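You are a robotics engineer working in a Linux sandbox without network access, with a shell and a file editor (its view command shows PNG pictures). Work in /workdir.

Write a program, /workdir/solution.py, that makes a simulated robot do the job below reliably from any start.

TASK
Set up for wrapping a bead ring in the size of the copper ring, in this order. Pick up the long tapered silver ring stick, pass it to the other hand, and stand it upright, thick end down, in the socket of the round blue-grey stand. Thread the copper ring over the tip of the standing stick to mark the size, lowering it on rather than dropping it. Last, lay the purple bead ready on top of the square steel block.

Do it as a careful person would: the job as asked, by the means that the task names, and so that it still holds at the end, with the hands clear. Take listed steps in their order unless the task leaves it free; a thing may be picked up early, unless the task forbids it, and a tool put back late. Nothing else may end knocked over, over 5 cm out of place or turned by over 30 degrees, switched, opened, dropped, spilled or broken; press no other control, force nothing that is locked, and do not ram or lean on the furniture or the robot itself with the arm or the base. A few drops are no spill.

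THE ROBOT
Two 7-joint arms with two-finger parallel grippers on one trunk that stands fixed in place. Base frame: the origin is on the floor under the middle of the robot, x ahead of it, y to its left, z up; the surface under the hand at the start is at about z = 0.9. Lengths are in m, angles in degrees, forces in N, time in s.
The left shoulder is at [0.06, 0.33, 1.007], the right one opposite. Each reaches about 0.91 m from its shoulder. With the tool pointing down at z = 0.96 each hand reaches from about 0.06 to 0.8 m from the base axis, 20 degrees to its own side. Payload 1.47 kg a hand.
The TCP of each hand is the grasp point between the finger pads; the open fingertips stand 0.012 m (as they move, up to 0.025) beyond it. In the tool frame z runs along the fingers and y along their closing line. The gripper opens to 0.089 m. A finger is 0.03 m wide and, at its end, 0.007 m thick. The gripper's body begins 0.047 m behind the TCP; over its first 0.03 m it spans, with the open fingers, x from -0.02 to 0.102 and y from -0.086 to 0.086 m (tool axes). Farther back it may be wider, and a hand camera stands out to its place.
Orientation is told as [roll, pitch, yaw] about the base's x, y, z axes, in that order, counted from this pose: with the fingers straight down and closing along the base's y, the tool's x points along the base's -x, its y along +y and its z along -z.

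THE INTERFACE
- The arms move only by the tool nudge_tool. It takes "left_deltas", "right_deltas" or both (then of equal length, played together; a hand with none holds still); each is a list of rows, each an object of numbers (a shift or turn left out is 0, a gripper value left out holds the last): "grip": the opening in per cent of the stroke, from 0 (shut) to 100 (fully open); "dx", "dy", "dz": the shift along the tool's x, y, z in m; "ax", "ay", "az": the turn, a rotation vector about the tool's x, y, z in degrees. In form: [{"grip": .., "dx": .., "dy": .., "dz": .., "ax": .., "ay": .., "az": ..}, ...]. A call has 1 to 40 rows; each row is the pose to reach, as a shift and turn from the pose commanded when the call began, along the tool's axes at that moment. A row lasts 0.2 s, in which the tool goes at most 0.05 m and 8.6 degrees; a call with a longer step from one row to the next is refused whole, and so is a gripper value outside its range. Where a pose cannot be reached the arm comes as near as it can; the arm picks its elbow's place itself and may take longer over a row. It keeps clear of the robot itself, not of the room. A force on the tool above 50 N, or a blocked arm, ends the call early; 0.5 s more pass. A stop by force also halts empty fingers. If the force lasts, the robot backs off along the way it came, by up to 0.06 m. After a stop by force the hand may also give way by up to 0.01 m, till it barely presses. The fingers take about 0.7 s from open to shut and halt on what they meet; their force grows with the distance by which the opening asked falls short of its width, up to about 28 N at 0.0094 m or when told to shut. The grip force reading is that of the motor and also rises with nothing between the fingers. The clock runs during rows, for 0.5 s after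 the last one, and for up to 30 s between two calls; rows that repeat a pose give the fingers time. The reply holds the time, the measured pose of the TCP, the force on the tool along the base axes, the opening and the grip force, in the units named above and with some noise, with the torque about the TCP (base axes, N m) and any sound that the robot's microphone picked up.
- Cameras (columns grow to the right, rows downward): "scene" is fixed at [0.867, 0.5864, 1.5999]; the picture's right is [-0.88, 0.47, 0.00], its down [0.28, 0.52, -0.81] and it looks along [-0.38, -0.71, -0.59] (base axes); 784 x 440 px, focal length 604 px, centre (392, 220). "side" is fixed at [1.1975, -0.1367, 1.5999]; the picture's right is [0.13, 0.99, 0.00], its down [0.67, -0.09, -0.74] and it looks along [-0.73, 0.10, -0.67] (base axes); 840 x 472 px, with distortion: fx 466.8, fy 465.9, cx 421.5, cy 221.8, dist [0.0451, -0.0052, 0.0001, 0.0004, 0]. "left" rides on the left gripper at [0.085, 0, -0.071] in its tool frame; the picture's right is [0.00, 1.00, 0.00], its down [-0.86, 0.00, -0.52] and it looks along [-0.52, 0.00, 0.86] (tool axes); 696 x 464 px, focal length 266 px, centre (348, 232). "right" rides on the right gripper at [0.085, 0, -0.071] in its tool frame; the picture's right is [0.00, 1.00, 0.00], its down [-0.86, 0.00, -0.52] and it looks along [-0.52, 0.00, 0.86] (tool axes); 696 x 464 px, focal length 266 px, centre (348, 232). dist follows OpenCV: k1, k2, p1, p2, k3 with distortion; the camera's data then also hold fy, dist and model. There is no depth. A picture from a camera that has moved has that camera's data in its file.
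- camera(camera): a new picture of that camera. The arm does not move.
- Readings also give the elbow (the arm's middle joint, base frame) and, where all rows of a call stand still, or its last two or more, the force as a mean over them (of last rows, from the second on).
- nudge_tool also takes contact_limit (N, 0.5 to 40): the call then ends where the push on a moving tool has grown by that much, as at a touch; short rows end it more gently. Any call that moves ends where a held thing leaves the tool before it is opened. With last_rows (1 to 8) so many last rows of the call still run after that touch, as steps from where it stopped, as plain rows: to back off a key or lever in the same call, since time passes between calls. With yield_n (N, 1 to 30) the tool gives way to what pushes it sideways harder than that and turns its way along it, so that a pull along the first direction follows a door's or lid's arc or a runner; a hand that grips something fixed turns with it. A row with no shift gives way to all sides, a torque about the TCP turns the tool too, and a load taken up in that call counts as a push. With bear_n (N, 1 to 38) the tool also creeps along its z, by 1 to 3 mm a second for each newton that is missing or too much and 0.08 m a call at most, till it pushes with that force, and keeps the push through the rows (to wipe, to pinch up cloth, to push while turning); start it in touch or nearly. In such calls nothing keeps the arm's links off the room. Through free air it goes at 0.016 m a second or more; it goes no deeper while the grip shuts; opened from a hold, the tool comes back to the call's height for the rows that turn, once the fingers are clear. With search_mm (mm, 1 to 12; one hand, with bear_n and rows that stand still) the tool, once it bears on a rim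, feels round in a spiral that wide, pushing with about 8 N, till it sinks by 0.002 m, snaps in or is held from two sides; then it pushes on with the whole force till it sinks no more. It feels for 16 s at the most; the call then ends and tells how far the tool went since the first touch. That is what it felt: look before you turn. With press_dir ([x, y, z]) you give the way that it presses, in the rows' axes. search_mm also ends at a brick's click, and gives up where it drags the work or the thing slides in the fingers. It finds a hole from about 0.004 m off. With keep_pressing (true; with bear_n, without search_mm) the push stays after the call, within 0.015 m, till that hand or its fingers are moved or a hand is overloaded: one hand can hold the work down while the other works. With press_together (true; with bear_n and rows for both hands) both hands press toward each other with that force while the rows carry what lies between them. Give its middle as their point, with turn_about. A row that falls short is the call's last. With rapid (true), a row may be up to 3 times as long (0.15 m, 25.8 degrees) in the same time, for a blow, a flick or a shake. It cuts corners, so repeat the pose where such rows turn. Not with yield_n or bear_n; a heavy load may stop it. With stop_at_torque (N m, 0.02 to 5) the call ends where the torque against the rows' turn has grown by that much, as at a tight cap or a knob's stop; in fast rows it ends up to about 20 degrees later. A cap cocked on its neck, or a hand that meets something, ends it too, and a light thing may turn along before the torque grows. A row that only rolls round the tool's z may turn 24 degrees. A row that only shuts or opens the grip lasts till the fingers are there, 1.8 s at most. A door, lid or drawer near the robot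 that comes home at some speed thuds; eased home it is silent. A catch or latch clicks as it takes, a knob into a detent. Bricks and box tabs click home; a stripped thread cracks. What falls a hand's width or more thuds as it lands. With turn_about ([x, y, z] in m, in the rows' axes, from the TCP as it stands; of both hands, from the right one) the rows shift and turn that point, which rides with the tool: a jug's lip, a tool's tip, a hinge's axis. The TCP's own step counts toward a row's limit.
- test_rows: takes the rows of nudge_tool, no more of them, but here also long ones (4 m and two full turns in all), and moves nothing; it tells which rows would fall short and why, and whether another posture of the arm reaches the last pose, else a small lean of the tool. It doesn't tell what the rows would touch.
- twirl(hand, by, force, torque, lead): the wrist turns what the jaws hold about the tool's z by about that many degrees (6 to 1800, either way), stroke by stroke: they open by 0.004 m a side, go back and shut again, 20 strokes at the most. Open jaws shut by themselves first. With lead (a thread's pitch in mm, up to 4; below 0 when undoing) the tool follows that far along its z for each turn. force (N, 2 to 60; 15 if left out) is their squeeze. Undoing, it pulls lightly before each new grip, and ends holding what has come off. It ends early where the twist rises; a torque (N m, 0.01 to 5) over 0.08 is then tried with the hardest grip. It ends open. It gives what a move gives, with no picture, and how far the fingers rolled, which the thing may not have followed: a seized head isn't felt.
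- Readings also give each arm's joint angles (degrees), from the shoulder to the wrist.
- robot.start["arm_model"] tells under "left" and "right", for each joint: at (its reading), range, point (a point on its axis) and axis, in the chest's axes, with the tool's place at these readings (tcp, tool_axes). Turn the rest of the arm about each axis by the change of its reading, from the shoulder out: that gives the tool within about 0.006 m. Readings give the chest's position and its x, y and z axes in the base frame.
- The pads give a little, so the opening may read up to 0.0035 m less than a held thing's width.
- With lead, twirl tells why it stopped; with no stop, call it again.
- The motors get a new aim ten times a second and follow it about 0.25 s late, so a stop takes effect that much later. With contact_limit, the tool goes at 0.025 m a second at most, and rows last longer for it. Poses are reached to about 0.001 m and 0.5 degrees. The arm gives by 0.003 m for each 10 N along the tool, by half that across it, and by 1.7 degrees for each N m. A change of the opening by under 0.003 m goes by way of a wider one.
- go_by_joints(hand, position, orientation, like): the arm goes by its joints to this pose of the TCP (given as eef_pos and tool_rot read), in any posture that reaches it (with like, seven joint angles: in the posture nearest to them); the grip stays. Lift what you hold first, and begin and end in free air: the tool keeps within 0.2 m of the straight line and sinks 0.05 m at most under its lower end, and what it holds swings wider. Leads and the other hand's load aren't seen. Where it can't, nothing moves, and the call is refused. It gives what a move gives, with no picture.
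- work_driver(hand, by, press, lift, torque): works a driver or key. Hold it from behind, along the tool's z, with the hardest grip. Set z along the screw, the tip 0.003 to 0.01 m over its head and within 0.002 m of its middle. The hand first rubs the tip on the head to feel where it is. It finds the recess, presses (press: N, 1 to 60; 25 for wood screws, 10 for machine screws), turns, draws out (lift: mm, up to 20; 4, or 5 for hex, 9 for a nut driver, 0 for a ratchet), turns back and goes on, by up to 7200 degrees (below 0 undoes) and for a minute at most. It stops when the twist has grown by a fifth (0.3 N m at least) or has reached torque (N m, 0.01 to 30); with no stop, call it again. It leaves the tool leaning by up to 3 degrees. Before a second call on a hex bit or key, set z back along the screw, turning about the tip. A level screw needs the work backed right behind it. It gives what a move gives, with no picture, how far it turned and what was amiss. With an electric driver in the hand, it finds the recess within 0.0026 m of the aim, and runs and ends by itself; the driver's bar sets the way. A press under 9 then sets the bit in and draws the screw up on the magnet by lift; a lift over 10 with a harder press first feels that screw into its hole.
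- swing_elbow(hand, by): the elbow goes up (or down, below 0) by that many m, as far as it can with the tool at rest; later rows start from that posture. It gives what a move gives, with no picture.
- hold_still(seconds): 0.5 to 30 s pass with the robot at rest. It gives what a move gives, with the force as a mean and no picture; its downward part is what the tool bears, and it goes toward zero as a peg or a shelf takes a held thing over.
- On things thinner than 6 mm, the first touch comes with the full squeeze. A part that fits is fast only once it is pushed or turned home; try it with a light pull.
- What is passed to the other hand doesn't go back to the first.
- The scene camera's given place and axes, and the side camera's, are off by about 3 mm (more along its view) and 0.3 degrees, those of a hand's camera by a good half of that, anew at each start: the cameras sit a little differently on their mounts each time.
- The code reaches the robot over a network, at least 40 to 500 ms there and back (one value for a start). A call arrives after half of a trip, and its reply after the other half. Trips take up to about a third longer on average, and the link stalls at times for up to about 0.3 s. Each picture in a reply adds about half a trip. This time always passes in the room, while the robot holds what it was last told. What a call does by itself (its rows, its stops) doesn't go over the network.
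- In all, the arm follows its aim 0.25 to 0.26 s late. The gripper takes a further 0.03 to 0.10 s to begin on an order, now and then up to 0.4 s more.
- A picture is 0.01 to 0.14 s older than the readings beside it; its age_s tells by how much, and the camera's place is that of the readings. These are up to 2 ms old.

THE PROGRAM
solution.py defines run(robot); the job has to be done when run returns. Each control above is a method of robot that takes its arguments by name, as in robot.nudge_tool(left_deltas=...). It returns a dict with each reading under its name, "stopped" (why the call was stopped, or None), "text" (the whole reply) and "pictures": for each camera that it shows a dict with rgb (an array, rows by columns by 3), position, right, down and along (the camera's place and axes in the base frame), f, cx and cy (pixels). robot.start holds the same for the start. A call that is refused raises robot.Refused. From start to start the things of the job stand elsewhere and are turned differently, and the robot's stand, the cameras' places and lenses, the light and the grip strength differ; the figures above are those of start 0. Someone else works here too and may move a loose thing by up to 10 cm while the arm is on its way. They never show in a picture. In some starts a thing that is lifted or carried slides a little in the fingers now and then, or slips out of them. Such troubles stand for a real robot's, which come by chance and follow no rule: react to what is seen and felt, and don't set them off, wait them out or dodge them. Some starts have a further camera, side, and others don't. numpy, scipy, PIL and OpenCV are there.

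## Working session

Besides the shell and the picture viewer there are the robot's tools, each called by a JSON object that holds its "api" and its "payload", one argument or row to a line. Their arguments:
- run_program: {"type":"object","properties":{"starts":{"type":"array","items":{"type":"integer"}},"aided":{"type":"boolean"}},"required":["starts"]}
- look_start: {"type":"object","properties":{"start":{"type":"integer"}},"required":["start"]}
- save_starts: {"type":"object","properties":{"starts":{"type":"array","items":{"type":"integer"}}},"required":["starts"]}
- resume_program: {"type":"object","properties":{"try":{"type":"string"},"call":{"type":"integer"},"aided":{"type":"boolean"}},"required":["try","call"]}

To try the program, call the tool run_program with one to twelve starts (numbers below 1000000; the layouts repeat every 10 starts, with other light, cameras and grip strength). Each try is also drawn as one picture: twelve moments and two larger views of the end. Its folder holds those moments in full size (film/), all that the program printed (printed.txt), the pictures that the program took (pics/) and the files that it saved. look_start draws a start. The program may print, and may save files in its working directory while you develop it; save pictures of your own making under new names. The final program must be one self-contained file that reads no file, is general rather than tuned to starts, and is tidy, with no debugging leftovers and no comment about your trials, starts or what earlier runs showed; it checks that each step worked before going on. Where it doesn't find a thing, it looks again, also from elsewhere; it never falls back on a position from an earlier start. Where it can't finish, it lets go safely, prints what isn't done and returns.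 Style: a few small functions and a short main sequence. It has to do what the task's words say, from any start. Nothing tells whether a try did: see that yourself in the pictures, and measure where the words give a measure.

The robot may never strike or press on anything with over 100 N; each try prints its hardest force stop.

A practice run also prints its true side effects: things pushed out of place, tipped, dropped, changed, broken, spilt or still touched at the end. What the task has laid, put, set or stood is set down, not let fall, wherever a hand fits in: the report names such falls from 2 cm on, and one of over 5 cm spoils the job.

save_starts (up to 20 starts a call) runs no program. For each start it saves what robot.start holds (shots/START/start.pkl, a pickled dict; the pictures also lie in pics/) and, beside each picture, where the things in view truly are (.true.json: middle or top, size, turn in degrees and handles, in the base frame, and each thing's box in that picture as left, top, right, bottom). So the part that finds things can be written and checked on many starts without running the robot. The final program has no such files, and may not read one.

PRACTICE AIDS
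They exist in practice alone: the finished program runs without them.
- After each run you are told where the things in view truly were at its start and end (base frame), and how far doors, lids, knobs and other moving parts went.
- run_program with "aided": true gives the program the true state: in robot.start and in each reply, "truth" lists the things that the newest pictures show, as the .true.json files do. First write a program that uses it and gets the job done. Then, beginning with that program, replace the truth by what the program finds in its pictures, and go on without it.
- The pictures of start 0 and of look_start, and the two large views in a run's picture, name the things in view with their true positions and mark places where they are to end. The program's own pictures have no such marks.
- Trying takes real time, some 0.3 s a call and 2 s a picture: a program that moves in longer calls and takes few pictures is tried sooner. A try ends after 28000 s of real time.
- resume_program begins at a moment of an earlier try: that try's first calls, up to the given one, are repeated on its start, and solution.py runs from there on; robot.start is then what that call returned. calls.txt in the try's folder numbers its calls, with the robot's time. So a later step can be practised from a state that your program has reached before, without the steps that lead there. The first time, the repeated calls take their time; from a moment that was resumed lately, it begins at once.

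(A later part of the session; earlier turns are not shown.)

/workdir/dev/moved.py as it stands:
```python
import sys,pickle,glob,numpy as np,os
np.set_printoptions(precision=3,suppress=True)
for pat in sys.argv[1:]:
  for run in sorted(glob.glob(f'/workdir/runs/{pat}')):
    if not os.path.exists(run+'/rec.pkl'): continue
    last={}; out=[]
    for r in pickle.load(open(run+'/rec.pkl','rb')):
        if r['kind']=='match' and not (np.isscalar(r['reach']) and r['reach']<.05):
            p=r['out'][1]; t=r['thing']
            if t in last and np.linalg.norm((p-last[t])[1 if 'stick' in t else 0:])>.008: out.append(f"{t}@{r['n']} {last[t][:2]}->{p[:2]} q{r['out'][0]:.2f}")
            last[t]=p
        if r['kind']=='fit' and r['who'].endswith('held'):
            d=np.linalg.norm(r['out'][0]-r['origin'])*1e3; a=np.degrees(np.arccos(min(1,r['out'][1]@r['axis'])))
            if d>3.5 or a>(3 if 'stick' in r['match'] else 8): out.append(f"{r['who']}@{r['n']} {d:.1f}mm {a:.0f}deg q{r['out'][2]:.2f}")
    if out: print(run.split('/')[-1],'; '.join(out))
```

{"api": "run_program", "payload": {
  "starts": [4000,4001,4002,4003,4004,4005,4006,4007,4008,4009]
}}

```text
start 4000: the program ran to its end; ended at 312 s after 123 calls; force stops 0; side effects: none; picture: runs/025_start4000/film.png
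truly, at the start (base frame, m): ring stick middle [0.737, -0.086, 0.91], turned 90.0 degrees; ring stick stand socket top [0.35, 0.08, 0.912], turned -90.0 degrees; copper ring middle [0.362, 0.162, 0.903], turned -112.0 degrees; amethyst bead middle [0.206, -0.213, 0.903], turned -151.0 degrees; steel bench block top [0.586, -0.002, 0.919], turned 5.0 degrees; ring stick stand middle [0.35, 0.08, 0.93], turned -90.0 degrees; jade bead middle [0.42, -0.17, 0.903], turned -90.0 degrees; steel bench block middle [0.586, -0.002, 0.909], turned 13.0 degrees
truly, at the end (base frame, m): ring stick middle [0.352, 0.08, 1.057], turned -82.0 degrees; ring stick stand socket top [0.351, 0.081, 0.912], turned -90.0 degrees; copper ring middle [0.352, 0.08, 1.068], turned -98.0 degrees; amethyst bead middle [0.587, -0.003, 0.922], turned -135.0 degrees; steel bench block top [0.586, -0.002, 0.919], turned 5.0 degrees
truly, parts that move: green ring box lid turns from 0 (shut) to 95 (open) degrees: -0 at the start, -0 to -0 on the way, -0 at the end; wire nippers handle turns from 20 (shut) to 0 (open) degrees: 20 at the start, 20 to 20 on the way, 20 at the end; chain-nose pliers handle turns from 34 (shut) to 0 (open) degrees: 34 at the start, 34 to 34 on the way, 34 at the end
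ok

start 4001: the program ran to its end; ended at 309 s after 123 calls; force stops 0; side effects: none; picture: runs/025_start4001/film.png
truly, at the start (base frame, m): ring stick middle [0.787, -0.236, 0.91], turned 90.0 degrees; ring stick stand socket top [0.4, -0.07, 0.912], turned -90.0 degrees; copper ring middle [0.454, 0.058, 0.903], turned 124.0 degrees; amethyst bead middle [0.417, -0.375, 0.903], turned -11.0 degrees; steel bench block top [0.711, -0.11, 0.919], turned -77.0 degrees; ring stick stand middle [0.4, -0.07, 0.93], turned -90.0 degrees; jade bead middle [0.47, -0.32, 0.903], turned -90.0 degrees
truly, at the end (base frame, m): ring stick middle [0.402, -0.071, 1.057], turned -68.0 degrees; ring stick stand socket top [0.402, -0.071, 0.912], turned -90.0 degrees; copper ring middle [0.402, -0.071, 1.068], turned -115.0 degrees; amethyst bead middle [0.712, -0.112, 0.922], turned -129.0 degrees; steel bench block top [0.711, -0.11, 0.919], turned -77.0 degrees
truly, parts that move: green ring box lid turns from 0 (shut) to 95 (open) degrees: -0 at the start, -0 to -0 on the way, -0 at the end; wire nippers handle turns from 20 (shut) to 0 (open) degrees: 20 at the start, 20 to 20 on the way, 20 at the end; chain-nose pliers handle turns from 34 (shut) to 0 (open) degrees: 34 at the start, 34 to 34 on the way, 34 at the end
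ok

start 4002: the program ran to its end; ended at 324 s after 131 calls; force stops 0; side effects: none; picture: runs/025_start4002/film.png
truly, at the start (base frame, m): ring stick middle [0.737, -0.086, 0.91], turned 90.0 degrees; ring stick stand socket top [0.35, 0.08, 0.912], turned -90.0 degrees; copper ring middle [0.289, 0.252, 0.903], turned 166.0 degrees; amethyst bead middle [0.272, -0.245, 0.903], turned 155.0 degrees; steel bench block top [0.534, -0.078, 0.919], turned -40.0 degrees; ring stick stand middle [0.35, 0.08, 0.93], turned -90.0 degrees; jade bead middle [0.42, -0.17, 0.903], turned -90.0 degrees; steel bench block middle [0.534, -0.078, 0.909], turned -32.0 degrees
truly, at the end (base frame, m): ring stick middle [0.35, 0.08, 1.057], turned -97.0 degrees; ring stick stand socket top [0.35, 0.08, 0.912], turned -90.0 degrees; copper ring middle [0.35, 0.08, 1.066], turned -105.0 degrees; amethyst bead middle [0.534, -0.079, 0.922], turned 140.0 degrees; steel bench block top [0.534, -0.078, 0.919], turned -40.0 degrees
truly, parts that move: green ring box lid turns from 0 (shut) to 95 (open) degrees: -0 at the start, -0 to -0 on the way, -0 at the end; wire nippers handle turns from 20 (shut) to 0 (open) degrees: 20 at the start, 20 to 20 on the way, 20 at the end; chain-nose pliers handle turns from 34 (shut) to 0 (open) degrees: 34 at the start, 34 to 34 on the way, 34 at the end
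ok

start 4003: the program ran to its end; ended at 461 s after 177 calls; force stops 0; side effects: none; picture: runs/025_start4003/film.png
truly, at the start (base frame, m): ring stick middle [0.787, 0.264, 0.91], turned 90.0 degrees; ring stick stand socket top [0.4, 0.43, 0.912], turned -90.0 degrees; copper ring middle [0.477, 0.375, 0.903], turned 62.0 degrees; amethyst bead middle [0.439, 0.223, 0.903], turned 49.0 degrees; steel bench block top [0.612, 0.072, 0.919], turned -132.0 degrees; ring stick stand middle [0.4, 0.43, 0.93], turned -90.0 degrees; jade bead middle [0.47, 0.18, 0.903], turned -90.0 degrees; steel bench block middle [0.612, 0.072, 0.909], turned -124.0 degrees; stone bead middle [0.808, 0.428, 0.903], turned -94.0 degrees
truly, at the end (base frame, m): ring stick middle [0.4, 0.429, 1.057], turned -159.0 degrees; ring stick stand socket top [0.4, 0.429, 0.912], turned -90.0 degrees; copper ring middle [0.4, 0.429, 1.068], turned -162.0 degrees; amethyst bead middle [0.612, 0.073, 0.922], turned 64.0 degrees; steel bench block top [0.612, 0.072, 0.919], turned -132.0 degrees; ring stick stand middle [0.4, 0.429, 0.93], turned -90.0 degrees
truly, parts that move: chain-nose pliers handle turns from 34 (shut) to 0 (open) degrees: 34 at the start, 34 to 34 on the way, 34 at the end; wire nippers handle turns from 20 (shut) to 0 (open) degrees: 20 at the start, 20 to 20 on the way, 20 at the end
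['63:the left arm was stopped on its way', '114:the ring stick is nowhere to be seen']

start 4004: the program ran to its end; ended at 298 s after 121 calls; force stops 0; side effects: none; picture: runs/025_start4004/film.png
truly, at the start (base frame, m): ring stick middle [0.787, -0.136, 0.91], turned 90.0 degrees; ring stick stand socket top [0.4, 0.03, 0.912], turned -90.0 degrees; copper ring middle [0.29, 0.192, 0.903], turned 49.0 degrees; amethyst bead middle [0.486, 0.036, 0.903], turned -116.0 degrees; steel bench block top [0.52, -0.04, 0.919], turned 98.0 degrees; ring stick stand middle [0.4, 0.03, 0.93], turned -90.0 degrees; jade bead middle [0.47, -0.22, 0.903], turned -90.0 degrees; steel bench block middle [0.52, -0.04, 0.909], turned 106.0 degrees
truly, at the end (base frame, m): ring stick middle [0.402, 0.029, 1.057], turned -78.0 degrees; ring stick stand socket top [0.402, 0.029, 0.912], turned -90.0 degrees; copper ring middle [0.402, 0.029, 1.068], turned 129.0 degrees; amethyst bead middle [0.521, -0.038, 0.922], turned -128.0 degrees; steel bench block top [0.52, -0.04, 0.919], turned 98.0 degrees
truly, parts that move: green ring box lid turns from 0 (shut) to 95 (open) degrees: -0 at the start, -0 to -0 on the way, -0 at the end; wire nippers handle turns from 20 (shut) to 0 (open) degrees: 20 at the start, 20 to 20 on the way, 20 at the end; chain-nose pliers handle turns from 34 (shut) to 0 (open) degrees: 34 at the start, 34 to 34 on the way, 34 at the end
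ok

start 4005: the program ran to its end; ended at 296 s after 126 calls; force stops 0; side effects: none; picture: runs/025_start4005/film.png
truly, at the start (base frame, m): ring stick middle [0.737, -0.086, 0.91], turned 90.0 degrees; ring stick stand socket top [0.35, 0.08, 0.912], turned -90.0 degrees; copper ring middle [0.305, 0.24, 0.903], turned -122.0 degrees; amethyst bead middle [0.202, -0.151, 0.903], turned -113.0 degrees; steel bench block top [0.619, 0.124, 0.919], turned 119.0 degrees; ring stick stand middle [0.35, 0.08, 0.93], turned -90.0 degrees; jade bead middle [0.42, -0.17, 0.903], turned -90.0 degrees; steel bench block middle [0.619, 0.124, 0.909], turned 127.0 degrees
truly, at the end (base frame, m): ring stick middle [0.351, 0.08, 1.057], turned -97.0 degrees; ring stick stand socket top [0.351, 0.08, 0.912], turned -90.0 degrees; copper ring middle [0.351, 0.08, 1.067], turned -61.0 degrees; amethyst bead middle [0.62, 0.123, 0.922], turned -68.0 degrees; steel bench block top [0.619, 0.124, 0.919], turned 119.0 degrees
truly, parts that move: green ring box lid turns from 0 (shut) to 95 (open) degrees: -0 at the start, -0 to -0 on the way, -0 at the end; wire nippers handle turns from 20 (shut) to 0 (open) degrees: 20 at the start, 20 to 20 on the way, 20 at the end; chain-nose pliers handle turns from 34 (shut) to 0 (open) degrees: 34 at the start, 34 to 34 on the way, 34 at the end
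ok

start 4006: the program ran to its end; ended at 327 s after 132 calls; force stops 0; side effects: none; picture: runs/025_start4006/film.png
truly, at the start (base frame, m): ring stick middle [0.737, -0.086, 0.91], turned 90.0 degrees; ring stick stand socket top [0.35, 0.08, 0.912], turned -90.0 degrees; copper ring middle [0.4, 0.234, 0.903], turned -14.0 degrees; amethyst bead middle [0.263, 0.05, 0.903], turned 36.0 degrees; steel bench block top [0.496, -0.239, 0.919], turned -51.0 degrees; ring stick stand middle [0.35, 0.08, 0.93], turned -90.0 degrees; jade bead middle [0.42, -0.17, 0.903], turned -90.0 degrees; steel bench block middle [0.496, -0.239, 0.909], turned -43.0 degrees
truly, at the end (base frame, m): ring stick middle [0.352, 0.079, 1.057], turned -80.0 degrees; ring stick stand socket top [0.352, 0.08, 0.912], turned -89.0 degrees; copper ring middle [0.352, 0.079, 1.066], turned 92.0 degrees; amethyst bead middle [0.496, -0.239, 0.922], turned -23.0 degrees; steel bench block top [0.496, -0.239, 0.919], turned -51.0 degrees
truly, parts that move: green ring box lid turns from 0 (shut) to 95 (open) degrees: -0 at the start, -0 to -0 on the way, -0 at the end; wire nippers handle turns from 20 (shut) to 0 (open) degrees: 20 at the start, 20 to 20 on the way, 20 at the end; chain-nose pliers handle turns from 34 (shut) to 0 (open) degrees: 34 at the start, 34 to 34 on the way, 34 at the end
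ok

start 4007: the program ran to its end; ended at 307 s after 118 calls; force stops 0; side effects: none; picture: runs/025_start4007/film.png
truly, at the start (base frame, m): ring stick middle [0.787, -0.236, 0.91], turned 90.0 degrees; ring stick stand socket top [0.4, -0.07, 0.912], turned -90.0 degrees; copper ring middle [0.259, -0.099, 0.903], turned 153.0 degrees; amethyst bead middle [0.369, -0.165, 0.903], turned 146.0 degrees; steel bench block top [0.581, -0.174, 0.919], turned -163.0 degrees; ring stick stand middle [0.4, -0.07, 0.93], turned -90.0 degrees; jade bead middle [0.47, -0.32, 0.903], turned -90.0 degrees; steel bench block middle [0.581, -0.174, 0.909], turned -155.0 degrees
truly, at the end (base frame, m): ring stick middle [0.401, -0.07, 1.057], turned -65.0 degrees; ring stick stand socket top [0.401, -0.071, 0.912], turned -90.0 degrees; copper ring middle [0.401, -0.07, 1.067], turned -46.0 degrees; amethyst bead middle [0.582, -0.174, 0.922], turned 126.0 degrees; steel bench block top [0.581, -0.174, 0.919], turned -163.0 degrees
truly, parts that move: green ring box lid turns from 0 (shut) to 95 (open) degrees: -0 at the start, -0 to -0 on the way, -0 at the end; wire nippers handle turns from 20 (shut) to 0 (open) degrees: 20 at the start, 20 to 20 on the way, 20 at the end; chain-nose pliers handle turns from 34 (shut) to 0 (open) degrees: 34 at the start, 34 to 34 on the way, 34 at the end
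ok

start 4008: the program ran to its end; ended at 323 s after 124 calls; force stops 0; side effects: none; picture: runs/025_start4008/film.png
truly, at the start (base frame, m): ring stick middle [0.737, -0.086, 0.91], turned 90.0 degrees; ring stick stand socket top [0.35, 0.08, 0.912], turned -90.0 degrees; copper ring middle [0.378, 0.192, 0.903], turned 155.0 degrees; amethyst bead middle [0.212, -0.161, 0.903], turned 116.0 degrees; steel bench block top [0.493, -0.223, 0.919], turned -33.0 degrees; ring stick stand middle [0.35, 0.08, 0.93], turned -90.0 degrees; jade bead middle [0.42, -0.17, 0.903], turned -90.0 degrees; steel bench block middle [0.493, -0.223, 0.909], turned -25.0 degrees
truly, at the end (base frame, m): ring stick middle [0.352, 0.079, 1.057], turned -97.0 degrees; ring stick stand socket top [0.352, 0.08, 0.912], turned -90.0 degrees; copper ring middle [0.352, 0.079, 1.068], turned -145.0 degrees; amethyst bead middle [0.492, -0.22, 0.922], turned 116.0 degrees; steel bench block top [0.493, -0.223, 0.919], turned -33.0 degrees
truly, parts that move: green ring box lid turns from 0 (shut) to 95 (open) degrees: -0 at the start, -0 to -0 on the way, -0 at the end; wire nippers handle turns from 20 (shut) to 0 (open) degrees: 20 at the start, 20 to 20 on the way, 20 at the end; chain-nose pliers handle turns from 34 (shut) to 0 (open) degrees: 34 at the start, 34 to 34 on the way, 34 at the end
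ok

start 4009: the program ran to its end; ended at 301 s after 123 calls; force stops 0; side effects: none; picture: runs/025_start4009/film.png
truly, at the start (base frame, m): ring stick middle [0.787, -0.236, 0.91], turned 90.0 degrees; ring stick stand socket top [0.4, -0.07, 0.912], turned -90.0 degrees; copper ring middle [0.41, 0.218, 0.903], turned -128.0 degrees; amethyst bead middle [0.442, -0.434, 0.903], turned -145.0 degrees; steel bench block top [0.504, -0.067, 0.919], turned -2.0 degrees; ring stick stand middle [0.4, -0.07, 0.93], turned -90.0 degrees; steel bench block middle [0.504, -0.067, 0.909], turned 6.0 degrees; jade bead middle [0.47, -0.32, 0.903], turned -90.0 degrees
truly, at the end (base frame, m): ring stick middle [0.4, -0.069, 1.057], turned -69.0 degrees; ring stick stand socket top [0.401, -0.069, 0.912], turned -90.0 degrees; copper ring middle [0.4, -0.069, 1.068], turned -82.0 degrees; amethyst bead middle [0.502, -0.067, 0.922], turned 79.0 degrees; steel bench block top [0.504, -0.067, 0.919], turned -2.0 degrees
truly, parts that move: green ring box lid turns from 0 (shut) to 95 (open) degrees: -0 at the start, -0 to -0 on the way, -0 at the end; wire nippers handle turns from 20 (shut) to 0 (open) degrees: 20 at the start, 20 to 20 on the way, 20 at the end; chain-nose pliers handle turns from 34 (shut) to 0 (open) degrees: 34 at the start, 34 to 34 on the way, 34 at the end; rings drawer slides from 0 (shut) to 340 (open) mm: 0 at the start, 0 to 0 on the way, 0 at the end
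ok
```

```bash
cd /workdir; dev/lg '025_*4003' 49 66 f | grep -v '^ plan' | cut -c1-300; grep -m3 -n "stopped in\|stopped (" runs/025_start4003/log.txt >/dev/null; grep "^  63 " runs/025_start4003/log.txt | cut -c100-; python3 dev/moved.py '025_*' | cut -c1-200
```

```text
 49 go_by r t122.3 [0.6106, 0.1851, 1.1855] [-44.9, -68.1, 76.7] F [0.3, -0.4, -1.7] w 0.0251 q [ 71 25 -40 87 -63 0 -117]
 50 go_by r t124.2 [0.3984, 0.4267, 1.1384] [0.0, -60.0, 38.9] F [1.0, -0.7, -1.7] w 0.0251 q [ 76 45 -10 50 -37 37 -127]
 51 nudge r t128.6 [0.3945, 0.4292, 1.0764] [0.0, -60.1, 39.1] F [-0.03, -0.07, -2.45] w 0.0251 q [ 79 46 -17 60 -39 28 -119]
 52 go_by l t133.1 [0.2784, 0.5581, 1.0918] [38.2, 5.0, -170.7] F [-0.6, 0.0, -1.3] w 0.0549 q [-41 -12 -22 111 22 108 -53]
 53 go_by l t135.9 [0.3259, 0.5218, 1.0041] [-0.3, 75.2, 128.8] F [-0.4, -0.3, 0.5] w 0.0549 q [ -46 -2 -29 135 53 103 -142]
 54 camera left
 55 camera right
FIT line_up_stick.upright stand_score q 0.33 origin [0.4002 0.4302 0.8998] d [ 0.2 -0.8 -0.2] axis [-0.001 0. 1. ] was [0. 0. 1.] mid
FIT line_up_stick.held stick_score q 0.79 origin [0.3979 0.4339 0.9892] d [-0.2 1.6 -0.2] axis [ 0.02 -0.01 1. ] was [0. 0. 1.] mid [0.4008 0.4324 1.1342]
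FIT line_up_stick.held stick_score q 0.41 origin [0.3981 0.4337 0.9759] d [ -0. 1.4 -13.5] axis [ 0.013 -0.002 1. ] was [0. 0. 1.] mid [0.4 0.4335 1.1209]
FIT line_up_stick.held stick_score q 0.55 origin [0.3984 0.434 0.9609] d [ 0.3 1.7 -28.6] axis [-0.106 -0.098 0.99 ] was [0. 0. 1.] mid [0.3831 0.4198 1.1043]
 56 nudge r t156.4 [0.4031, 0.4181, 1.0707] [17.8, -59.5, 24.0] F [-0.02, -0.07, -2.48] w 0.0251 q [ 78 42 -18 68 -40 18 -111]
 57 nudge r t158.3 [0.4018, 0.4178, 1.0539] [17.7, -59.5, 24.1] F [0.02, -0.25, -2.71] w 0.0251 q [ 79 43 -19 70 -41 16 -109]
 58 nudge r t161.0 [0.4023, 0.4178, 1.0458] [17.8, -59.5, 23.9] F [0.1, -0.2, -0.7] w 0.0251 q [ 79 43 -20 70 -42 16 -107] stopped in row 9 (right hand): TOUCH
 59 nudge r t168.3 [0.3963, 0.4247, 1.0255] [-2.3, -60.8, 41.0] F [-1.09, 0.29, -2.11] w 0.0251 q [ 82 47 -21 66 -45 23 -110]
 60 nudge r t176.3 [0.3961, 0.4257, 0.9989] [-1.6, -61.2, 40.8] F [-0.73, 1.48, 5.37] w 0.0251 q [ 82 49 -23 67 -48 20 -105]
 61 nudge r t179.8 [0.3961, 0.4257, 0.9989] [-1.6, -61.2, 40.8] F [-0.06, 0.1, 0.1] w 0.0556 q [ 82 49 -23 67 -48 20 -105]
 62 nudge r t181.6 [0.3823, 0.4125, 1.0013] [-2.5, -60.6, 41.6] F [0.6, 0.5, 0.0] w 0.0556 q [ 85 45 -24 73 -51 19 -103] ['right hand out of reach, approached as far as the arm can: row 2 (row 2: the arm would meet the othe']
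 REFUSED go_by_joints {'hand': 'left', 'position': [0.328, 0.556, 1.063], 'orientation': [-0.0, 85.0, 120.0], 'like': [-46.741, 11.673, -31.156, 116.387, 56.634, 125.471, -142.176]} it found no way there; nothing moved
 REFUSED go_by_joints {'hand': 'left', 'position': [0.328, 0.54, 1.035], 'orientation': [0.708, 80.192, 125.597], 'like': [-46.271, 4.786, -30.128, 125.543, 54.917, 114.386, -141.988]} it found no way there; nothing moved
 REFUSED go_by_joints {'hand': 'left', 'position': [0.327, 0.531, 1.02], 'orientation': [0.476, 77.691, 127.549], 'like': [-46.035, 1.343, -29.614, 130.122, 54.059, 108.843, -141.894]} it found no way there; nothing moved
 63 nudge l t185.4 [0.3259, 0.522, 1.0057] [0.0, 75.2, 129.0] F [-0.9, 1.6, 0.7] w 0.0549 q [ -46 -2 -29 134 53 104 -142] stopped in row 2 (left hand): the arm was blocked (arm near the other arm)
SETBACK the left arm was stopped on its way
 64 go_by l t187.9 [0.2767, 0.5638, 1.0917] [-8.3, 38.9, 95.0] F [0.5, 0.2, -0.6] w 0.0549 q [ -41 -11 -24 111 23 108 -144] ['stops so far: 1']
 65 go_by l t189.6 [0.1997, 0.6195, 1.25] [-0.3, -0.2, 90.1] F [-0.4, -0.2, -0.5] w 0.0549 q [ -38 -21 -17 88 -6 111 -147] ['stops so far: 1']
 66 go_by r t194.2 [0.3571, 0.3849, 1.0613] [-2.5, -60.6, 41.6] F [-0.2, -0.7, -0.7] w 0.0558 q [ 88 33 -24 81 -52 23 -105] ['stops so far: 1']
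  -2  -29  134   53  104 -142] stopped in row 2 (left hand): the arm was blocked (arm near the other arm); the commanded pose is now the measured one ['stops so far: 1']
025_start4003 line_up_stick.held@55 13.6mm 1deg q0.41; line_up_stick.held@55 28.6mm 8deg q0.55; ring stick@82 [0.796 0.264]->[ 0.605 -0.319] q0.47; ring stick@98 [ 0.605 -0.319]->[0.91  0.627] q0.45; 
025_start4004 line_up_stick.held@52 6.2mm 0deg q1.04
025_start4005 pass_stick.held@37 4.9mm 0deg q1.42
025_start4008 pass_stick.held@39 9.0mm 3deg q1.37
```

```bash
cd /workdir/dev; ls; cat build.sh; wc -l p_*; cat p_0head.py p_2arm.py
```

```text
a.png
armmodel.py
b.png
build.sh
c.png
cal.py
clutter.pkl
d.png
g1.png
g5.png
g8.png
geo.py
kin.py
lg
mont.py
moved.py
o1.txt
off.py
off2.py
off3.py
old
p1.py
p2.py
p3.py
p4.py
p5.py
p6.py
p_0head.py
p_1see.py
p_1top.py
p_2arm.py
p_3bench.py
p_4job.py
probe_lib.py
q_see.py
s1.txt
s2.txt
sim.py
stats.py
sub.py
t_bench.py
t_debug.py
truthlay.py
v1.py
v2.py
v3.py
v4.py
v5.py
v6.py
v7.py
v8.py
v9.py
w1.py
w2.pkl
w2.py
w3.py
x_fault.py
x_hold.py
x_peck.py
x_tilt.py
#!/bin/sh
cd /workdir/dev
if [ "$1" = final ]; then cat p_0head.py p_1see.py p_1top.py p_2arm.py p_3bench.py p_4job.py > ../solution.py
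else cat p_0head.py p_1see.py p_1top.py p_2arm.py p_3bench.py p_4job.py t_debug.py $1 > ../solution.py; fi
python3 -c "exec(open('../solution.py').read())"; wc -l ../solution.py
   66 p_0head.py
  163 p_1see.py
  115 p_1top.py
  282 p_2arm.py
  129 p_3bench.py
  315 p_4job.py
 1070 total
"""Stand the ring stick in its socket, thread the copper ring on it and lay the purple bead on the steel block."""
from contextlib import suppress
from dataclasses import dataclass
from itertools import product

import cv2
import numpy as np
from scipy.spatial.transform import Rotation

# Sizes in m.  Places along the stick are counted from its thick end, its foot.
TABLE = 0.9
STICK_LENGTH, BAND_AT, THICK_R, TIP_R = 0.29, 0.069, 0.0125, 0.0055
STAND_R, STAND_FOOT, STAND_TOP, TUBE_R, SOCKET_R = 0.045, 0.012, 0.06, 0.02, 0.0135
RING_R, RING_BORE_R, RING_HEIGHT = 0.0115, 0.0098, 0.006
BEAD_LENGTH, BEAD_WIDTH, BEAD_HEIGHT = 0.015, 0.011, 0.006
BLOCK_SIDE, BLOCK_TOP = 0.062, 0.019
STROKE, FINGERTIP, FINGER_HALF_WIDTH = 0.089, 0.025, 0.015
TAPER = (THICK_R - TIP_R) / (STICK_LENGTH - BAND_AT)
TIP_HEIGHT = STAND_FOOT + STICK_LENGTH
SEAT_HEIGHT = TIP_HEIGHT - (RING_BORE_R - TIP_R) / TAPER    # where the ring comes to rest

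PICK_AT, TAKE_AT, BALANCE_AT = 0.135, 0.085, 0.11     # grips on the stick: first hand, second hand, second hand from the table
RING_LEAN = 44                                        # at this lean the gripper's body passes beside the stick
HOVER, TRIES = 0.06, 5

# In tool axes: the hand camera's place, its right, down and viewing directions, and straight edges of an open finger.
CAMERA_AT = np.array([0.085, 0.0, -0.071])
CAMERA_AXES = np.array([[0.0, 1.0, 0.0], [-0.8559, 0.0, -0.5171], [-0.5171, 0.0, 0.8559]])
FINGER_EDGES = np.array([[[0.016, 0.0071, 0.0007], [0.016, 0.0071, 0.0077]],
                         [[0.016, 0.006, 0.0092], [0.016, 0.003, 0.0092]],
                         [[0.01, 0.0, 0.0099], [-0.01, 0.0, 0.0099]],
                         [[-0.014, 0.0, 0.0047], [-0.014, 0.0, -0.0143]]])

UP = np.array([0.0, 0.0, 1.0])
FINGERS_DOWN = np.diag([-1.0, 1.0, -1.0])
WORK_MIDDLE, WORK_REACH = np.array([0.55, 0.0, TABLE]), (0.42, 0.68)    # the part of the table that the hands reach
RNG = np.random.default_rng(0)


class Setback(Exception):
    """A step has not worked and may be tried again."""


def unit(v):
    return v / np.linalg.norm(v, axis=-1, keepdims=True)


def level(azimuth):
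    """Level unit vectors at these azimuths (degrees)."""
    a = np.radians(azimuth)
    return np.stack([np.cos(a), np.sin(a), np.zeros_like(a)], -1)


def azimuth_of(v):
    return np.degrees(np.arctan2(v[1], v[0]))


def tool_axes(azimuth, lean):
    """Tool axes with the fingers leaning toward azimuth and the camera under them; lean < 0 leans them the other way."""
    return Rotation.from_euler("yz", [-lean, azimuth], degrees=True).as_matrix() @ FINGERS_DOWN


def stick_radius(s):
    return np.interp(s, [BAND_AT, STICK_LENGTH], [THICK_R, TIP_R])


# ---------------------------------------------------------------- arms

OPENING = {STICK: 0.055, RING: 0.04, BEAD: 0.032}
SHUT_TO = {STICK: 0.0, RING: 0.0, BEAD: 0.007}    # a hard squeeze could tip the rounded bead
HELD_WIDTH = {STICK: (0.01, 0.027), RING: (0.0195, 0.025), BEAD: (0.0085, 0.017)}

# Spheres in tool axes: round a finger's links (out from its pad, z, radius); round the body, camera and wrist (x, y, z, radius).
FINGER_SPHERES = ((0.005, -0.015, 0.017), (0.016, -0.03, 0.017), (0.02, -0.048, 0.02))
HAND_SPHERES = np.array([
    [0, 0.028, -0.075, 0.031], [0, -0.028, -0.075, 0.031], [0, 0.02, -0.112, 0.037], [0, -0.02, -0.112, 0.037],
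    [0, 0, -0.15, 0.046], [0, 0, -0.185, 0.054], [0, 0, -0.24, 0.054],
    [-0.04, 0, -0.1, 0.028], [0.06, 0, -0.105, 0.013], [0.088, 0, -0.081, 0.018]])


class Arm:
    """One arm: its readings, its kinematics, and moves that keep clear of the bench and of the other arm."""

    def __init__(self, bench, side):
        start = bench.robot.start
        model, chest = start["arm_model"][side], np.array(start["chest axes"]).T
        self.bench, self.side = bench, side
        self.outward = 1.0 if side == "left" else -1.0
        self.q0 = np.radians(model["at"])
        self.low, self.high = np.radians(model["range"]).T
        self.points = np.array(model["point"]) @ chest.T + start["chest position"]
        self.axes = unit(np.array(model["axis"]) @ chest.T)
        self.p0 = chest @ model["tcp"] + start["chest position"]
        self.R0 = Rotation.from_matrix(chest @ np.array(model["tool_axes"]).T).as_matrix()
        self.held = None                   # the thing in the fingers
        self.held_pose = None              # its origin and its axis, in tool axes
        self.held_width = None             # the opening when that pose was noted
        self.camera_shift = np.zeros(3)    # true less stated place of the hand camera, in tool axes

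    def reading(self, name):
        return np.array(self.bench.readings[f"{self.side}_{name}"])

    p = property(lambda self: self.reading("eef_pos"))
    R = property(lambda self: Rotation.from_euler("xyz", self.reading("tool_rot"), True).as_matrix() @ FINGERS_DOWN)
    q = property(lambda self: np.radians(self.reading("joint angles")))
    width = property(lambda self: float(self.reading("gripper_width")))
    other = property(lambda self: next(arm for arm in self.bench.arms if arm is not self))

    @property
    def load(self):
        """Spheres round what is held, in tool axes."""
        if self.held is not STICK:
            return np.zeros((0, 4))
        s = np.linspace(0.01, STICK_LENGTH - 0.005, 14)
        return np.c_[self.held_pose[0] + s[:, None] * self.held_pose[1], stick_radius(s) + 0.002]

    def hold(self, thing, origin, axis, centred=False):
        """Note how a thing sits in the fingers; centred puts it midway between them."""
        keep = [1, 0 if centred else 1, 1]
        self.held, self.held_width = thing, self.width
        self.held_pose = self.R.T @ (origin - self.p) * keep, unit(self.R.T @ axis * keep)

    def feel_load(self, stopped):
        """Notice from the opening if the held thing has left the fingers, or if the stick has slid down its taper."""
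        thing = self.held
        if thing and (self.width < HELD_WIDTH[thing][0] or "left the tool" in str(stopped)):
            self.let_go(thing)
            raise Setback(f"the {thing.name} slipped out of the fingers")
        if thing is STICK and self.width < self.held_width - 0.002:
            foot, axis = self.carried()
            self.hold(STICK, foot - (self.held_width - self.width) / (2 * TAPER) * axis, axis)

    def carried(self):
        """The held thing's origin and axis in the base frame."""
        return self.p + self.R @ self.held_pose[0], self.R @ self.held_pose[1]

    def holding_at(self, place, axis=UP, turn=0.0):
        """The tool's place and axes that hold the thing at a place along an axis, turned on by so many degrees."""
        righted = Rotation.from_euler("z", turn, degrees=True) * Rotation.align_vectors([axis], [self.carried()[1]])[0]
        R = righted.as_matrix() @ self.R
        return place - R @ self.held_pose[0], R

    def forward(self, q):
        """TCP, tool axes, joint points and joint axes for each row of joint angles."""
        R, t, points, axes = np.tile(np.eye(3), (len(q), 1, 1)), np.zeros((len(q), 3)), [], []
        for point, axis, turn in zip(self.points, self.axes, (q - self.q0).T):
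            points.append(R @ point + t)
            axes.append(R @ axis)
            K, turn = np.cross(np.eye(3), axis), turn[:, None, None]
            R = R @ (np.eye(3) + np.sin(turn) * K + (1 - np.cos(turn)) * (K @ K))
            t = points[-1] - R @ point
        return R @ self.p0 + t, R @ self.R0, np.stack(points, 1), np.stack(axes, 1)

    def inverse(self, p, R, q, rounds):
        """Joint angles near the rows of q for the poses p, R, and which of them got there."""
        for _ in range(rounds):
            now_p, now_R, points, axes = self.forward(q)
            error = np.hstack([p - now_p, 0.3 * Rotation.from_matrix(R @ now_R.swapaxes(1, 2)).as_rotvec()])
            J = np.concatenate([np.cross(axes, now_p[:, None] - points), 0.3 * axes], 2)
            step = (J @ np.linalg.solve(J.swapaxes(1, 2) @ J + 2e-4 * np.eye(6), error[..., None]))[..., 0]
            step *= 0.5 / np.maximum(0.5, np.abs(step).max(1, keepdims=True))
            q = np.clip(q + step, self.low + 0.1, self.high - 0.1)
        return q, np.linalg.norm(error, axis=1) < 0.001

    def spheres(self, q, width=None):
        """Centres and radii of spheres round the arm; the first ten are the fingers, the last ones the load."""
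        p, R, points, axes = self.forward(q)
        y = (self.width if width is None else width) / 2
        fingers = [[x, s * (y + 0.004), 0.013, 0.011] for x in (-0.007, 0.007) for s in (-1, 1)]
        fingers += [[0, s * (y + out), z, r] for out, z, r in FINGER_SPHERES for s in (-1, 1)]
        hand = np.vstack([fingers, HAND_SPHERES])
        shoulder, elbow, wrist = points[:, 0], points[:, 3], points[:, 4]
        forearm = axes[:, 4] * np.sum((elbow - wrist) * axes[:, 4], 1, keepdims=True)
        links = [shoulder + k * (points[:, 2] - shoulder) for k in (0.35, 0.7)]
        links += [wrist + k * forearm for k in (0.4, 0.6, 0.8, 1.0)]
        links += [centre + s * 0.045 * axes[:, j] for s in (-1, 1)
                  for centre, j in ((elbow, 3), (wrist, 5), (wrist + 0.2 * forearm, 5))]
        in_base = lambda spheres: p[:, None] + spheres[:, :3] @ R.swapaxes(1, 2)
        return (np.concatenate([in_base(hand), np.stack(links, 1), in_base(self.load)], 1),
                np.r_[hand[:, 3], np.full(len(links), 0.06), self.load[:, 3]])

    def gaps(self, q, width=None, touching=None):
        """Room left round each sphere; fingers and load may meet the table and the thing given as touching."""
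        centres, radii = self.spheres(q, width)
        may_touch = np.zeros(len(radii), bool)
        may_touch[:10] = may_touch[len(radii) - len(self.load):] = touching is not None
        gap = np.where(may_touch, 1.0, np.minimum(centres[..., 2] - TABLE, centres[..., 0] + 0.3))
        for thing, posts in self.bench.posts.items():
            aside = np.linalg.norm(centres[..., None, :2] - posts[:, :2], axis=-1) - posts[:, 2]
            to_posts = np.hypot(np.maximum(aside, 0), np.maximum(centres[..., 2:] - posts[:, 3], 0)).min(-1, initial=1)
            gap = np.minimum(gap, np.where(may_touch & (thing is touching), 1.0, to_posts))
        others, other_radii = self.other.spheres(self.other.q[None])
        solid = len(other_radii) - (len(self.other.load) if touching is STICK else 0)
        to_other = np.linalg.norm(centres[..., None, :] - others[0, :solid], axis=-1) - other_radii[:solid]
        return np.minimum(gap, to_other.min(-1)) - radii

    def plan(self, options, width=None, touching=None):
        """The cheapest option (tool axes, places passed in a line, extra cost): its cost, index and first posture."""
        seeds = max(3, 600 // len(options))
        R, places, cost = (np.repeat(np.array(column, float), seeds, 0) for column in zip(*options))
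        q = self.q0 * [1, 0, 0, 1, 0, 0.6, 0] + RNG.normal(size=(len(R), 7)) * [0.5, 0.5, 0.6, 0.4, 1.0, 0.8, 1.7]
        q[::seeds] = self.q
        first, good = self.inverse(places[:, 0], R, q, 30)
        cost += 0.3 * np.linalg.norm((first - self.q) * [1, 1, 1, 1, 0.6, 0.6, 0.4], axis=1)
        alive, q = np.flatnonzero(good), first[good]
        for k in range(places.shape[1]):
            if not len(alive):
                break
            q, good = self.inverse(places[alive, k], R[alive], q, 8)
            gap = self.gaps(q, width, touching)
            cost[alive] += (np.sum(np.maximum(0, 1 - gap / 0.04) ** 2, 1) + self.strain(q)) / places.shape[1]
            good &= gap.min(1) > 0.001
            alive, q = alive[good], q[good]
        if not len(alive):
            return np.inf, None, None
        best = alive[np.argmin(cost[alive])]
        return cost[best], best // seeds, first[best]

    def strain(self, q):
        """Cost of postures near a joint's limit, stretched out, with a low elbow or a straight wrist."""
        near = lambda value, scale: np.maximum(0, 1 - value / scale) ** 2
        points = self.forward(q)[2]
        return (3 * near(np.minimum(q - self.low, self.high - q), 0.5).sum(1) + 3 * near(np.abs(q[:, 3] - 0.4), 0.6)
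                + near(np.abs(q[:, 5]), 0.4) + 2 * near(points[:, 3, 2] - points[:, 0, 2], 0.2)
                + 2 * near(2.6 - np.abs(q[:, [0, 2]]), 1.0).sum(1))

    def route(self, goal):
        """Postures on a clear way to the goal, straight in the joints or by way of one or two others."""
        start = self.q
        needed = np.minimum(0.035, self.gaps(np.array([start, goal])).min(0) - 0.004)

        def clear(a, b):
            steps = np.linspace(a, b, int(np.abs(b - a).max() / 0.06) + 3)
            return all((self.gaps(part) >= needed).all() for part in (steps[::5], steps))

        if clear(start, goal):
            return [start, goal]
        p, R = self.forward(np.array([start, goal]))[:2]
        for spread in (0.03, 0.06, 0.1, 0.15, 0.2):
            raised = [self.inverse(p[k] + spread * (UP + RNG.normal(size=(40, 3))), R[k], np.tile(q, (40, 1)), 15)[0]
                      for k, q in enumerate((start, goal))]
            between = start + RNG.random((40, 1)) * (goal - start) + 3 * spread * RNG.normal(size=(40, 7))
            between = np.clip(between, self.low + 0.1, self.high - 0.1)
            ways = [[start, via, goal] for via in np.vstack(raised + [between])]
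            ways += [[start, a, b, goal] for a, b in zip(*raised)]
            for way in sorted(ways, key=lambda way: np.linalg.norm(np.diff(way, axis=0), axis=1).sum()):
                if all(map(clear, way, way[1:])):
                    return way
        raise Setback(f"the {self.side} arm finds no clear way")

    def stride(self, a, b, halvings=2):
        """Go from one posture to another nearby; where that is refused, in shorter strides or in a straight line."""
        (p,), (R,) = self.forward(b[None])[:2]
        angles = Rotation.from_matrix(R @ FINGERS_DOWN).as_euler("xyz", degrees=True)
        try:
            stopped = self.bench.call("go_by_joints", hand=self.side, position=p.tolist(), orientation=angles.tolist(),
                                      like=np.degrees(b).tolist())["stopped"]
        except self.bench.robot.Refused:
            if halvings:
                self.stride(a, (a + b) / 2, halvings - 1)
                return self.stride((a + b) / 2, b, halvings - 1)
            stopped = self.line(p, R)
        if stopped:
            raise Setback(f"the {self.side} arm was stopped on its way")

    def travel(self, goal):
        """Go through free air to a posture, in strides short enough for the arm to keep to the route."""
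        way = self.route(goal)
        for a, b in zip(way, way[1:]):
            postures = np.linspace(a, b, int(np.abs((b - a) * [1, 1, 1, 1, 0.7, 0.7, 0.4]).max() / 0.7) + 2)
            for pair in zip(postures, postures[1:]):
                self.stride(*pair)

    def go(self, options, width=None, touching=None):
        """Travel to the first place of the best option."""
        _, index, posture = self.plan(options, width, touching)
        if index is None:
            raise Setback(f"the {self.side} arm has no room or reach")
        self.travel(posture)
        return options[index]

    def nudge(self, rows, **limits):
        return self.bench.call("nudge_tool", **{f"{self.side}_deltas": rows}, **limits)["stopped"]

    def follow(self, poses, speed=0.1, **limits):
        """Move the tool in straight lines through these poses; returns why it was stopped, or None."""
        steps = [np.zeros(6)]
        for p, R in poses:
            goal = np.r_[self.R.T @ (p - self.p), Rotation.from_matrix(self.R.T @ R).as_rotvec(degrees=True)]
            shift, turn = np.linalg.norm((goal - steps[-1]).reshape(2, 3), axis=1)
            count = min(38 // len(poses), int(max(shift / (0.2 * speed), turn / 5)) + 1)
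            steps += list(np.linspace(steps[-1], goal, count + 1)[1:])
        rows = [dict(zip(("dx", "dy", "dz", "ax", "ay", "az"), step.tolist())) for step in steps[1:] + steps[-1:] * 2]
        return self.nudge(rows, **limits)

    def line(self, p, R=None, **how):
        return self.follow([(p, self.R if R is None else R)], **how)

    def lower(self, p, force=2.0, beyond=0.005):
        """Go down toward p, slowly at the end, until something is touched; returns how far short of p that was."""
        if not self.line(p + 0.008 * UP, contact_limit=force + 1):
            self.line(p - beyond * UP, speed=0.007, contact_limit=force)
        return self.p[2] - p[2]

    def bearing_down(self, force):
        return {"bear_n": force, "press_dir": (self.R.T @ -UP).tolist()}

    def grip(self, *widths):
        """Open or shut the fingers to these widths, one after the other."""
        self.nudge([{"grip": 100 * min(width / STROKE, 1)} for width in widths for _ in range(3)])

    def let_go(self, thing):
        """Ease the fingers open and, if they are close to anything, draw them up or back to where there is most room."""
        self.held = None
        self.grip(self.width + 0.005, OPENING[thing])
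        ends = self.p + 0.07 * unit(np.linspace(UP, -self.R[:, 2], 3))
        gaps = self.gaps(self.inverse(ends, self.R, np.tile(self.q, (3, 1)), 10)[0])
        if self.gaps(self.q[None])[0, :10].min() < 0.03:
            self.line(ends[np.argmin(np.sum(np.exp(-gaps / 0.01), 1))], contact_limit=10)

    def carrying(self, places, tilt=0):
        """Options that take the held thing through these places, turned any way, upright or tilted about the closing line."""
        axis = Rotation.from_rotvec(tilt * self.R[:, 1], degrees=True).apply(UP)
        ways = [[self.holding_at(place, axis, turn) for place in places] for turn in range(0, 360, 15)]
        return [(way[0][1], [p for p, _ in way], abs(tilt) / 5) for way in ways]

    def park(self):
        """Go out of the way, to the arm's own side."""
        aside = np.array([0.2, 0.62 * self.outward, TABLE + 0.35])
        if self.held:
            self.go([option for x, y in product((0.35, 0.5), (0.3, 0.5))
                     for option in self.carrying([np.array([x, y * self.outward, TABLE + 0.1])])])
        elif np.linalg.norm(self.p - aside) > 0.01:
            self.go([(tool_axes(azimuth, 0), [aside], 0) for azimuth in range(0, 360, 30)])

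    def look(self):
        return self.bench.look(self.side)


def views(point, distance, azimuths=range(0, 360, 30), slants=(0, 15)):
    """Options from which a hand camera looks at a point, toward one of the azimuths, slanted from straight down."""
    options = []
    for azimuth, slant in product(azimuths, slants):
        eye = point - distance * (level(azimuth) * np.sin(np.radians(slant)) - UP * np.cos(np.radians(slant)))
        options += [(R, [eye - R @ CAMERA_AT], 0) for R in (tool_axes(azimuth, slant - 20), tool_axes(azimuth + 180, -slant - 20))]
    return options
```

```bash
cd /workdir/dev; cat p_3bench.py
```

```text
# ---------------------------------------------------------------- the bench

class Bench:
    """The robot, and what it knows of the things before it."""

    def __init__(self, robot):
        self.robot, self.readings = robot, dict(robot.start)
        self.arms = [Arm(self, "left"), Arm(self, "right")]
        self.places = {}                         # thing: (middle of its underside, turn)
        self.posts = {None: np.zeros((0, 4))}    # thing, or None for all others: rows of x, y, radius, top
        self.receiver = None                     # the arm to which the stick was passed
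        self.stood = False                       # whether the stick has gone into the socket and not been seen elsewhere since
        for arm in self.arms:
            arm.camera_shift = camera_shift(self.picture(arm.side), arm.R, arm.width)

    def call(self, name, **arguments):
        """Work a control, and keep its readings."""
        reply = getattr(self.robot, name)(**arguments)
        self.readings.update(reply)
        for arm in self.arms:
            arm.feel_load(reply.get("stopped"))
        return reply

    def picture(self, camera):
        """A camera's newest picture; a hand camera is placed by its arm's reading."""
        data = self.readings["pictures"][camera]
        for arm in self.arms:
            if arm.side == camera:
                right, down, along = CAMERA_AXES @ arm.R.T
                data = dict(data, position=arm.p + arm.R @ (CAMERA_AT + arm.camera_shift), right=right, down=down, along=along)
        spheres = [arm.spheres(arm.q[None]) for arm in self.arms]
        if self.stood and STAND in self.places:
            heights = np.linspace(STAND_TOP + 0.02, TIP_HEIGHT, 20)
            spheres.append((self.places[STAND][0] + heights[None, :, None] * UP, stick_radius(heights)))
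        centres, radii = zip(*spheres)
        return Picture(data, (np.hstack(centres)[0], np.hstack(radii)))

    def look(self, camera):
        self.call("camera", camera=camera)
        return self.picture(camera)

    def watch(self, options):
        """A picture from one of these poses, by the empty hand that gets there more easily."""
        arm = min((arm for arm in self.arms if not arm.held), key=lambda arm: arm.plan(options)[0])
        arm.go(options)
        return arm.look()

    def shows(self, test, options):
        """Whether a picture from one of these poses passes a test; glare can spoil a view, so up to three are taken."""
        for _ in range(3):
            picture = self.watch(options)
            if test(picture):
                return True
            options = [(R, places, cost) for R, places, cost in options if np.linalg.norm(places[0] + R @ CAMERA_AT - picture.eye) > 0.07]
        return False

    def holder(self, thing):
        return next((arm for arm in self.arms if arm.held is thing), None)

    def note(self, thing, place, turn=0.0):
        """Remember where a thing is, and keep the arms clear of it."""
        if thing is STICK:
            radii = stick_radius(np.linspace(0, STICK_LENGTH, 25))
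            parts = zip(np.linspace(-0.5, 0.5, 25) * STICK_LENGTH, 0 * radii, radii, 2 * radii)
        elif thing is STAND:
            parts = [(0, 0, STAND_R, STAND_FOOT), (0, 0, TUBE_R, STAND_TOP)]
            parts += [(0, 0, THICK_R, SEAT_HEIGHT), (0, 0, RING_BORE_R, TIP_HEIGHT)] * self.stood
        elif thing is BLOCK:
            parts = [(u, v, 0.11 * BLOCK_SIDE, BLOCK_TOP) for u, v in product(np.linspace(-0.4, 0.4, 5) * BLOCK_SIDE, repeat=2)]
        else:
            parts = [(0, 0, thing.radius, 2 * thing.height)]
        self.stood &= thing is not STICK
        self.places[thing] = place, turn
        self.posts[thing] = np.array([[*(place + u * level(turn) + v * level(turn + 90))[:2], radius, TABLE + top]
                                      for u, v, radius, top in parts])
        self.posts[None] = self.posts[None][apart_from(self.posts[None], self.posts[thing])]

    def forget(self, thing):
        self.places.pop(thing, None)
        self.posts.pop(thing, None)

    def spot(self, thing, pictures, centre=WORK_MIDDLE, reach=WORK_REACH, turns=None):
        """Look for a thing in these pictures, and note its place if they show it."""
        quality, place, turn = best_match(thing, pictures, centre, reach, turns)
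        if quality >= thing.least:
            self.note(thing, slide_to_band(pictures, place, turn) if thing is STICK else place, turn)
        return quality >= thing.least

    def overview(self, scatter):
        """Pictures of the whole table, from the fixed cameras and from above, the latter up to scatter off their usual places."""
        self.park()
        pictures = [self.look(camera) for camera in self.robot.start["pictures"] if camera not in ("left", "right")]
        for x, y in product((0.68, 0.33), (0.26, -0.26)):
            point = np.array([x, y * (1 + 4 * scatter), TABLE]) + scatter * level(RNG.uniform(0, 360))
            with suppress(Setback):
                pictures.append(self.watch(views(point, 0.38, (0, 90, 270) if x > 0.5 or scatter else (0,), (0, 10))))
        return pictures

    def survey(self, things):
        """Find these things anew, and the clutter round them; while one is missing, look again from other places."""
        for scatter in (0, 0.05, 0.1):
            pictures = self.overview(scatter)
            things = [thing for thing in things if not self.spot(thing, pictures)]
            if not scatter:
                self.posts[None] = clutter_posts(pictures, [post for thing in self.places for post in self.posts[thing]])
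            if not things:
                return
        for thing in things:
            self.forget(thing)

    def where(self, thing):
        if thing not in self.places:
            raise Setback(f"the {thing.name} is nowhere to be seen")
        return self.places[thing]

    def look_again(self, thing, arm):
        """Look for a thing where it was, first from where the hand is, then from above."""
        before, turn = self.where(thing)
        turns = range(int(turn) - 60, int(turn) + 60, 3) if thing is STICK else None    # a part of it may look alike end for end
        if not self.spot(thing, [arm.look()], before, 0.12, turns):
            arm.go(views(before, 0.3))
            if not self.spot(thing, [arm.look()], before, 0.15):
                raise Setback(f"the {thing.name} is no longer where it was")

    def park(self):
        for arm in sorted(self.arms, key=lambda arm: bool(arm.held)):
            arm.park()
```

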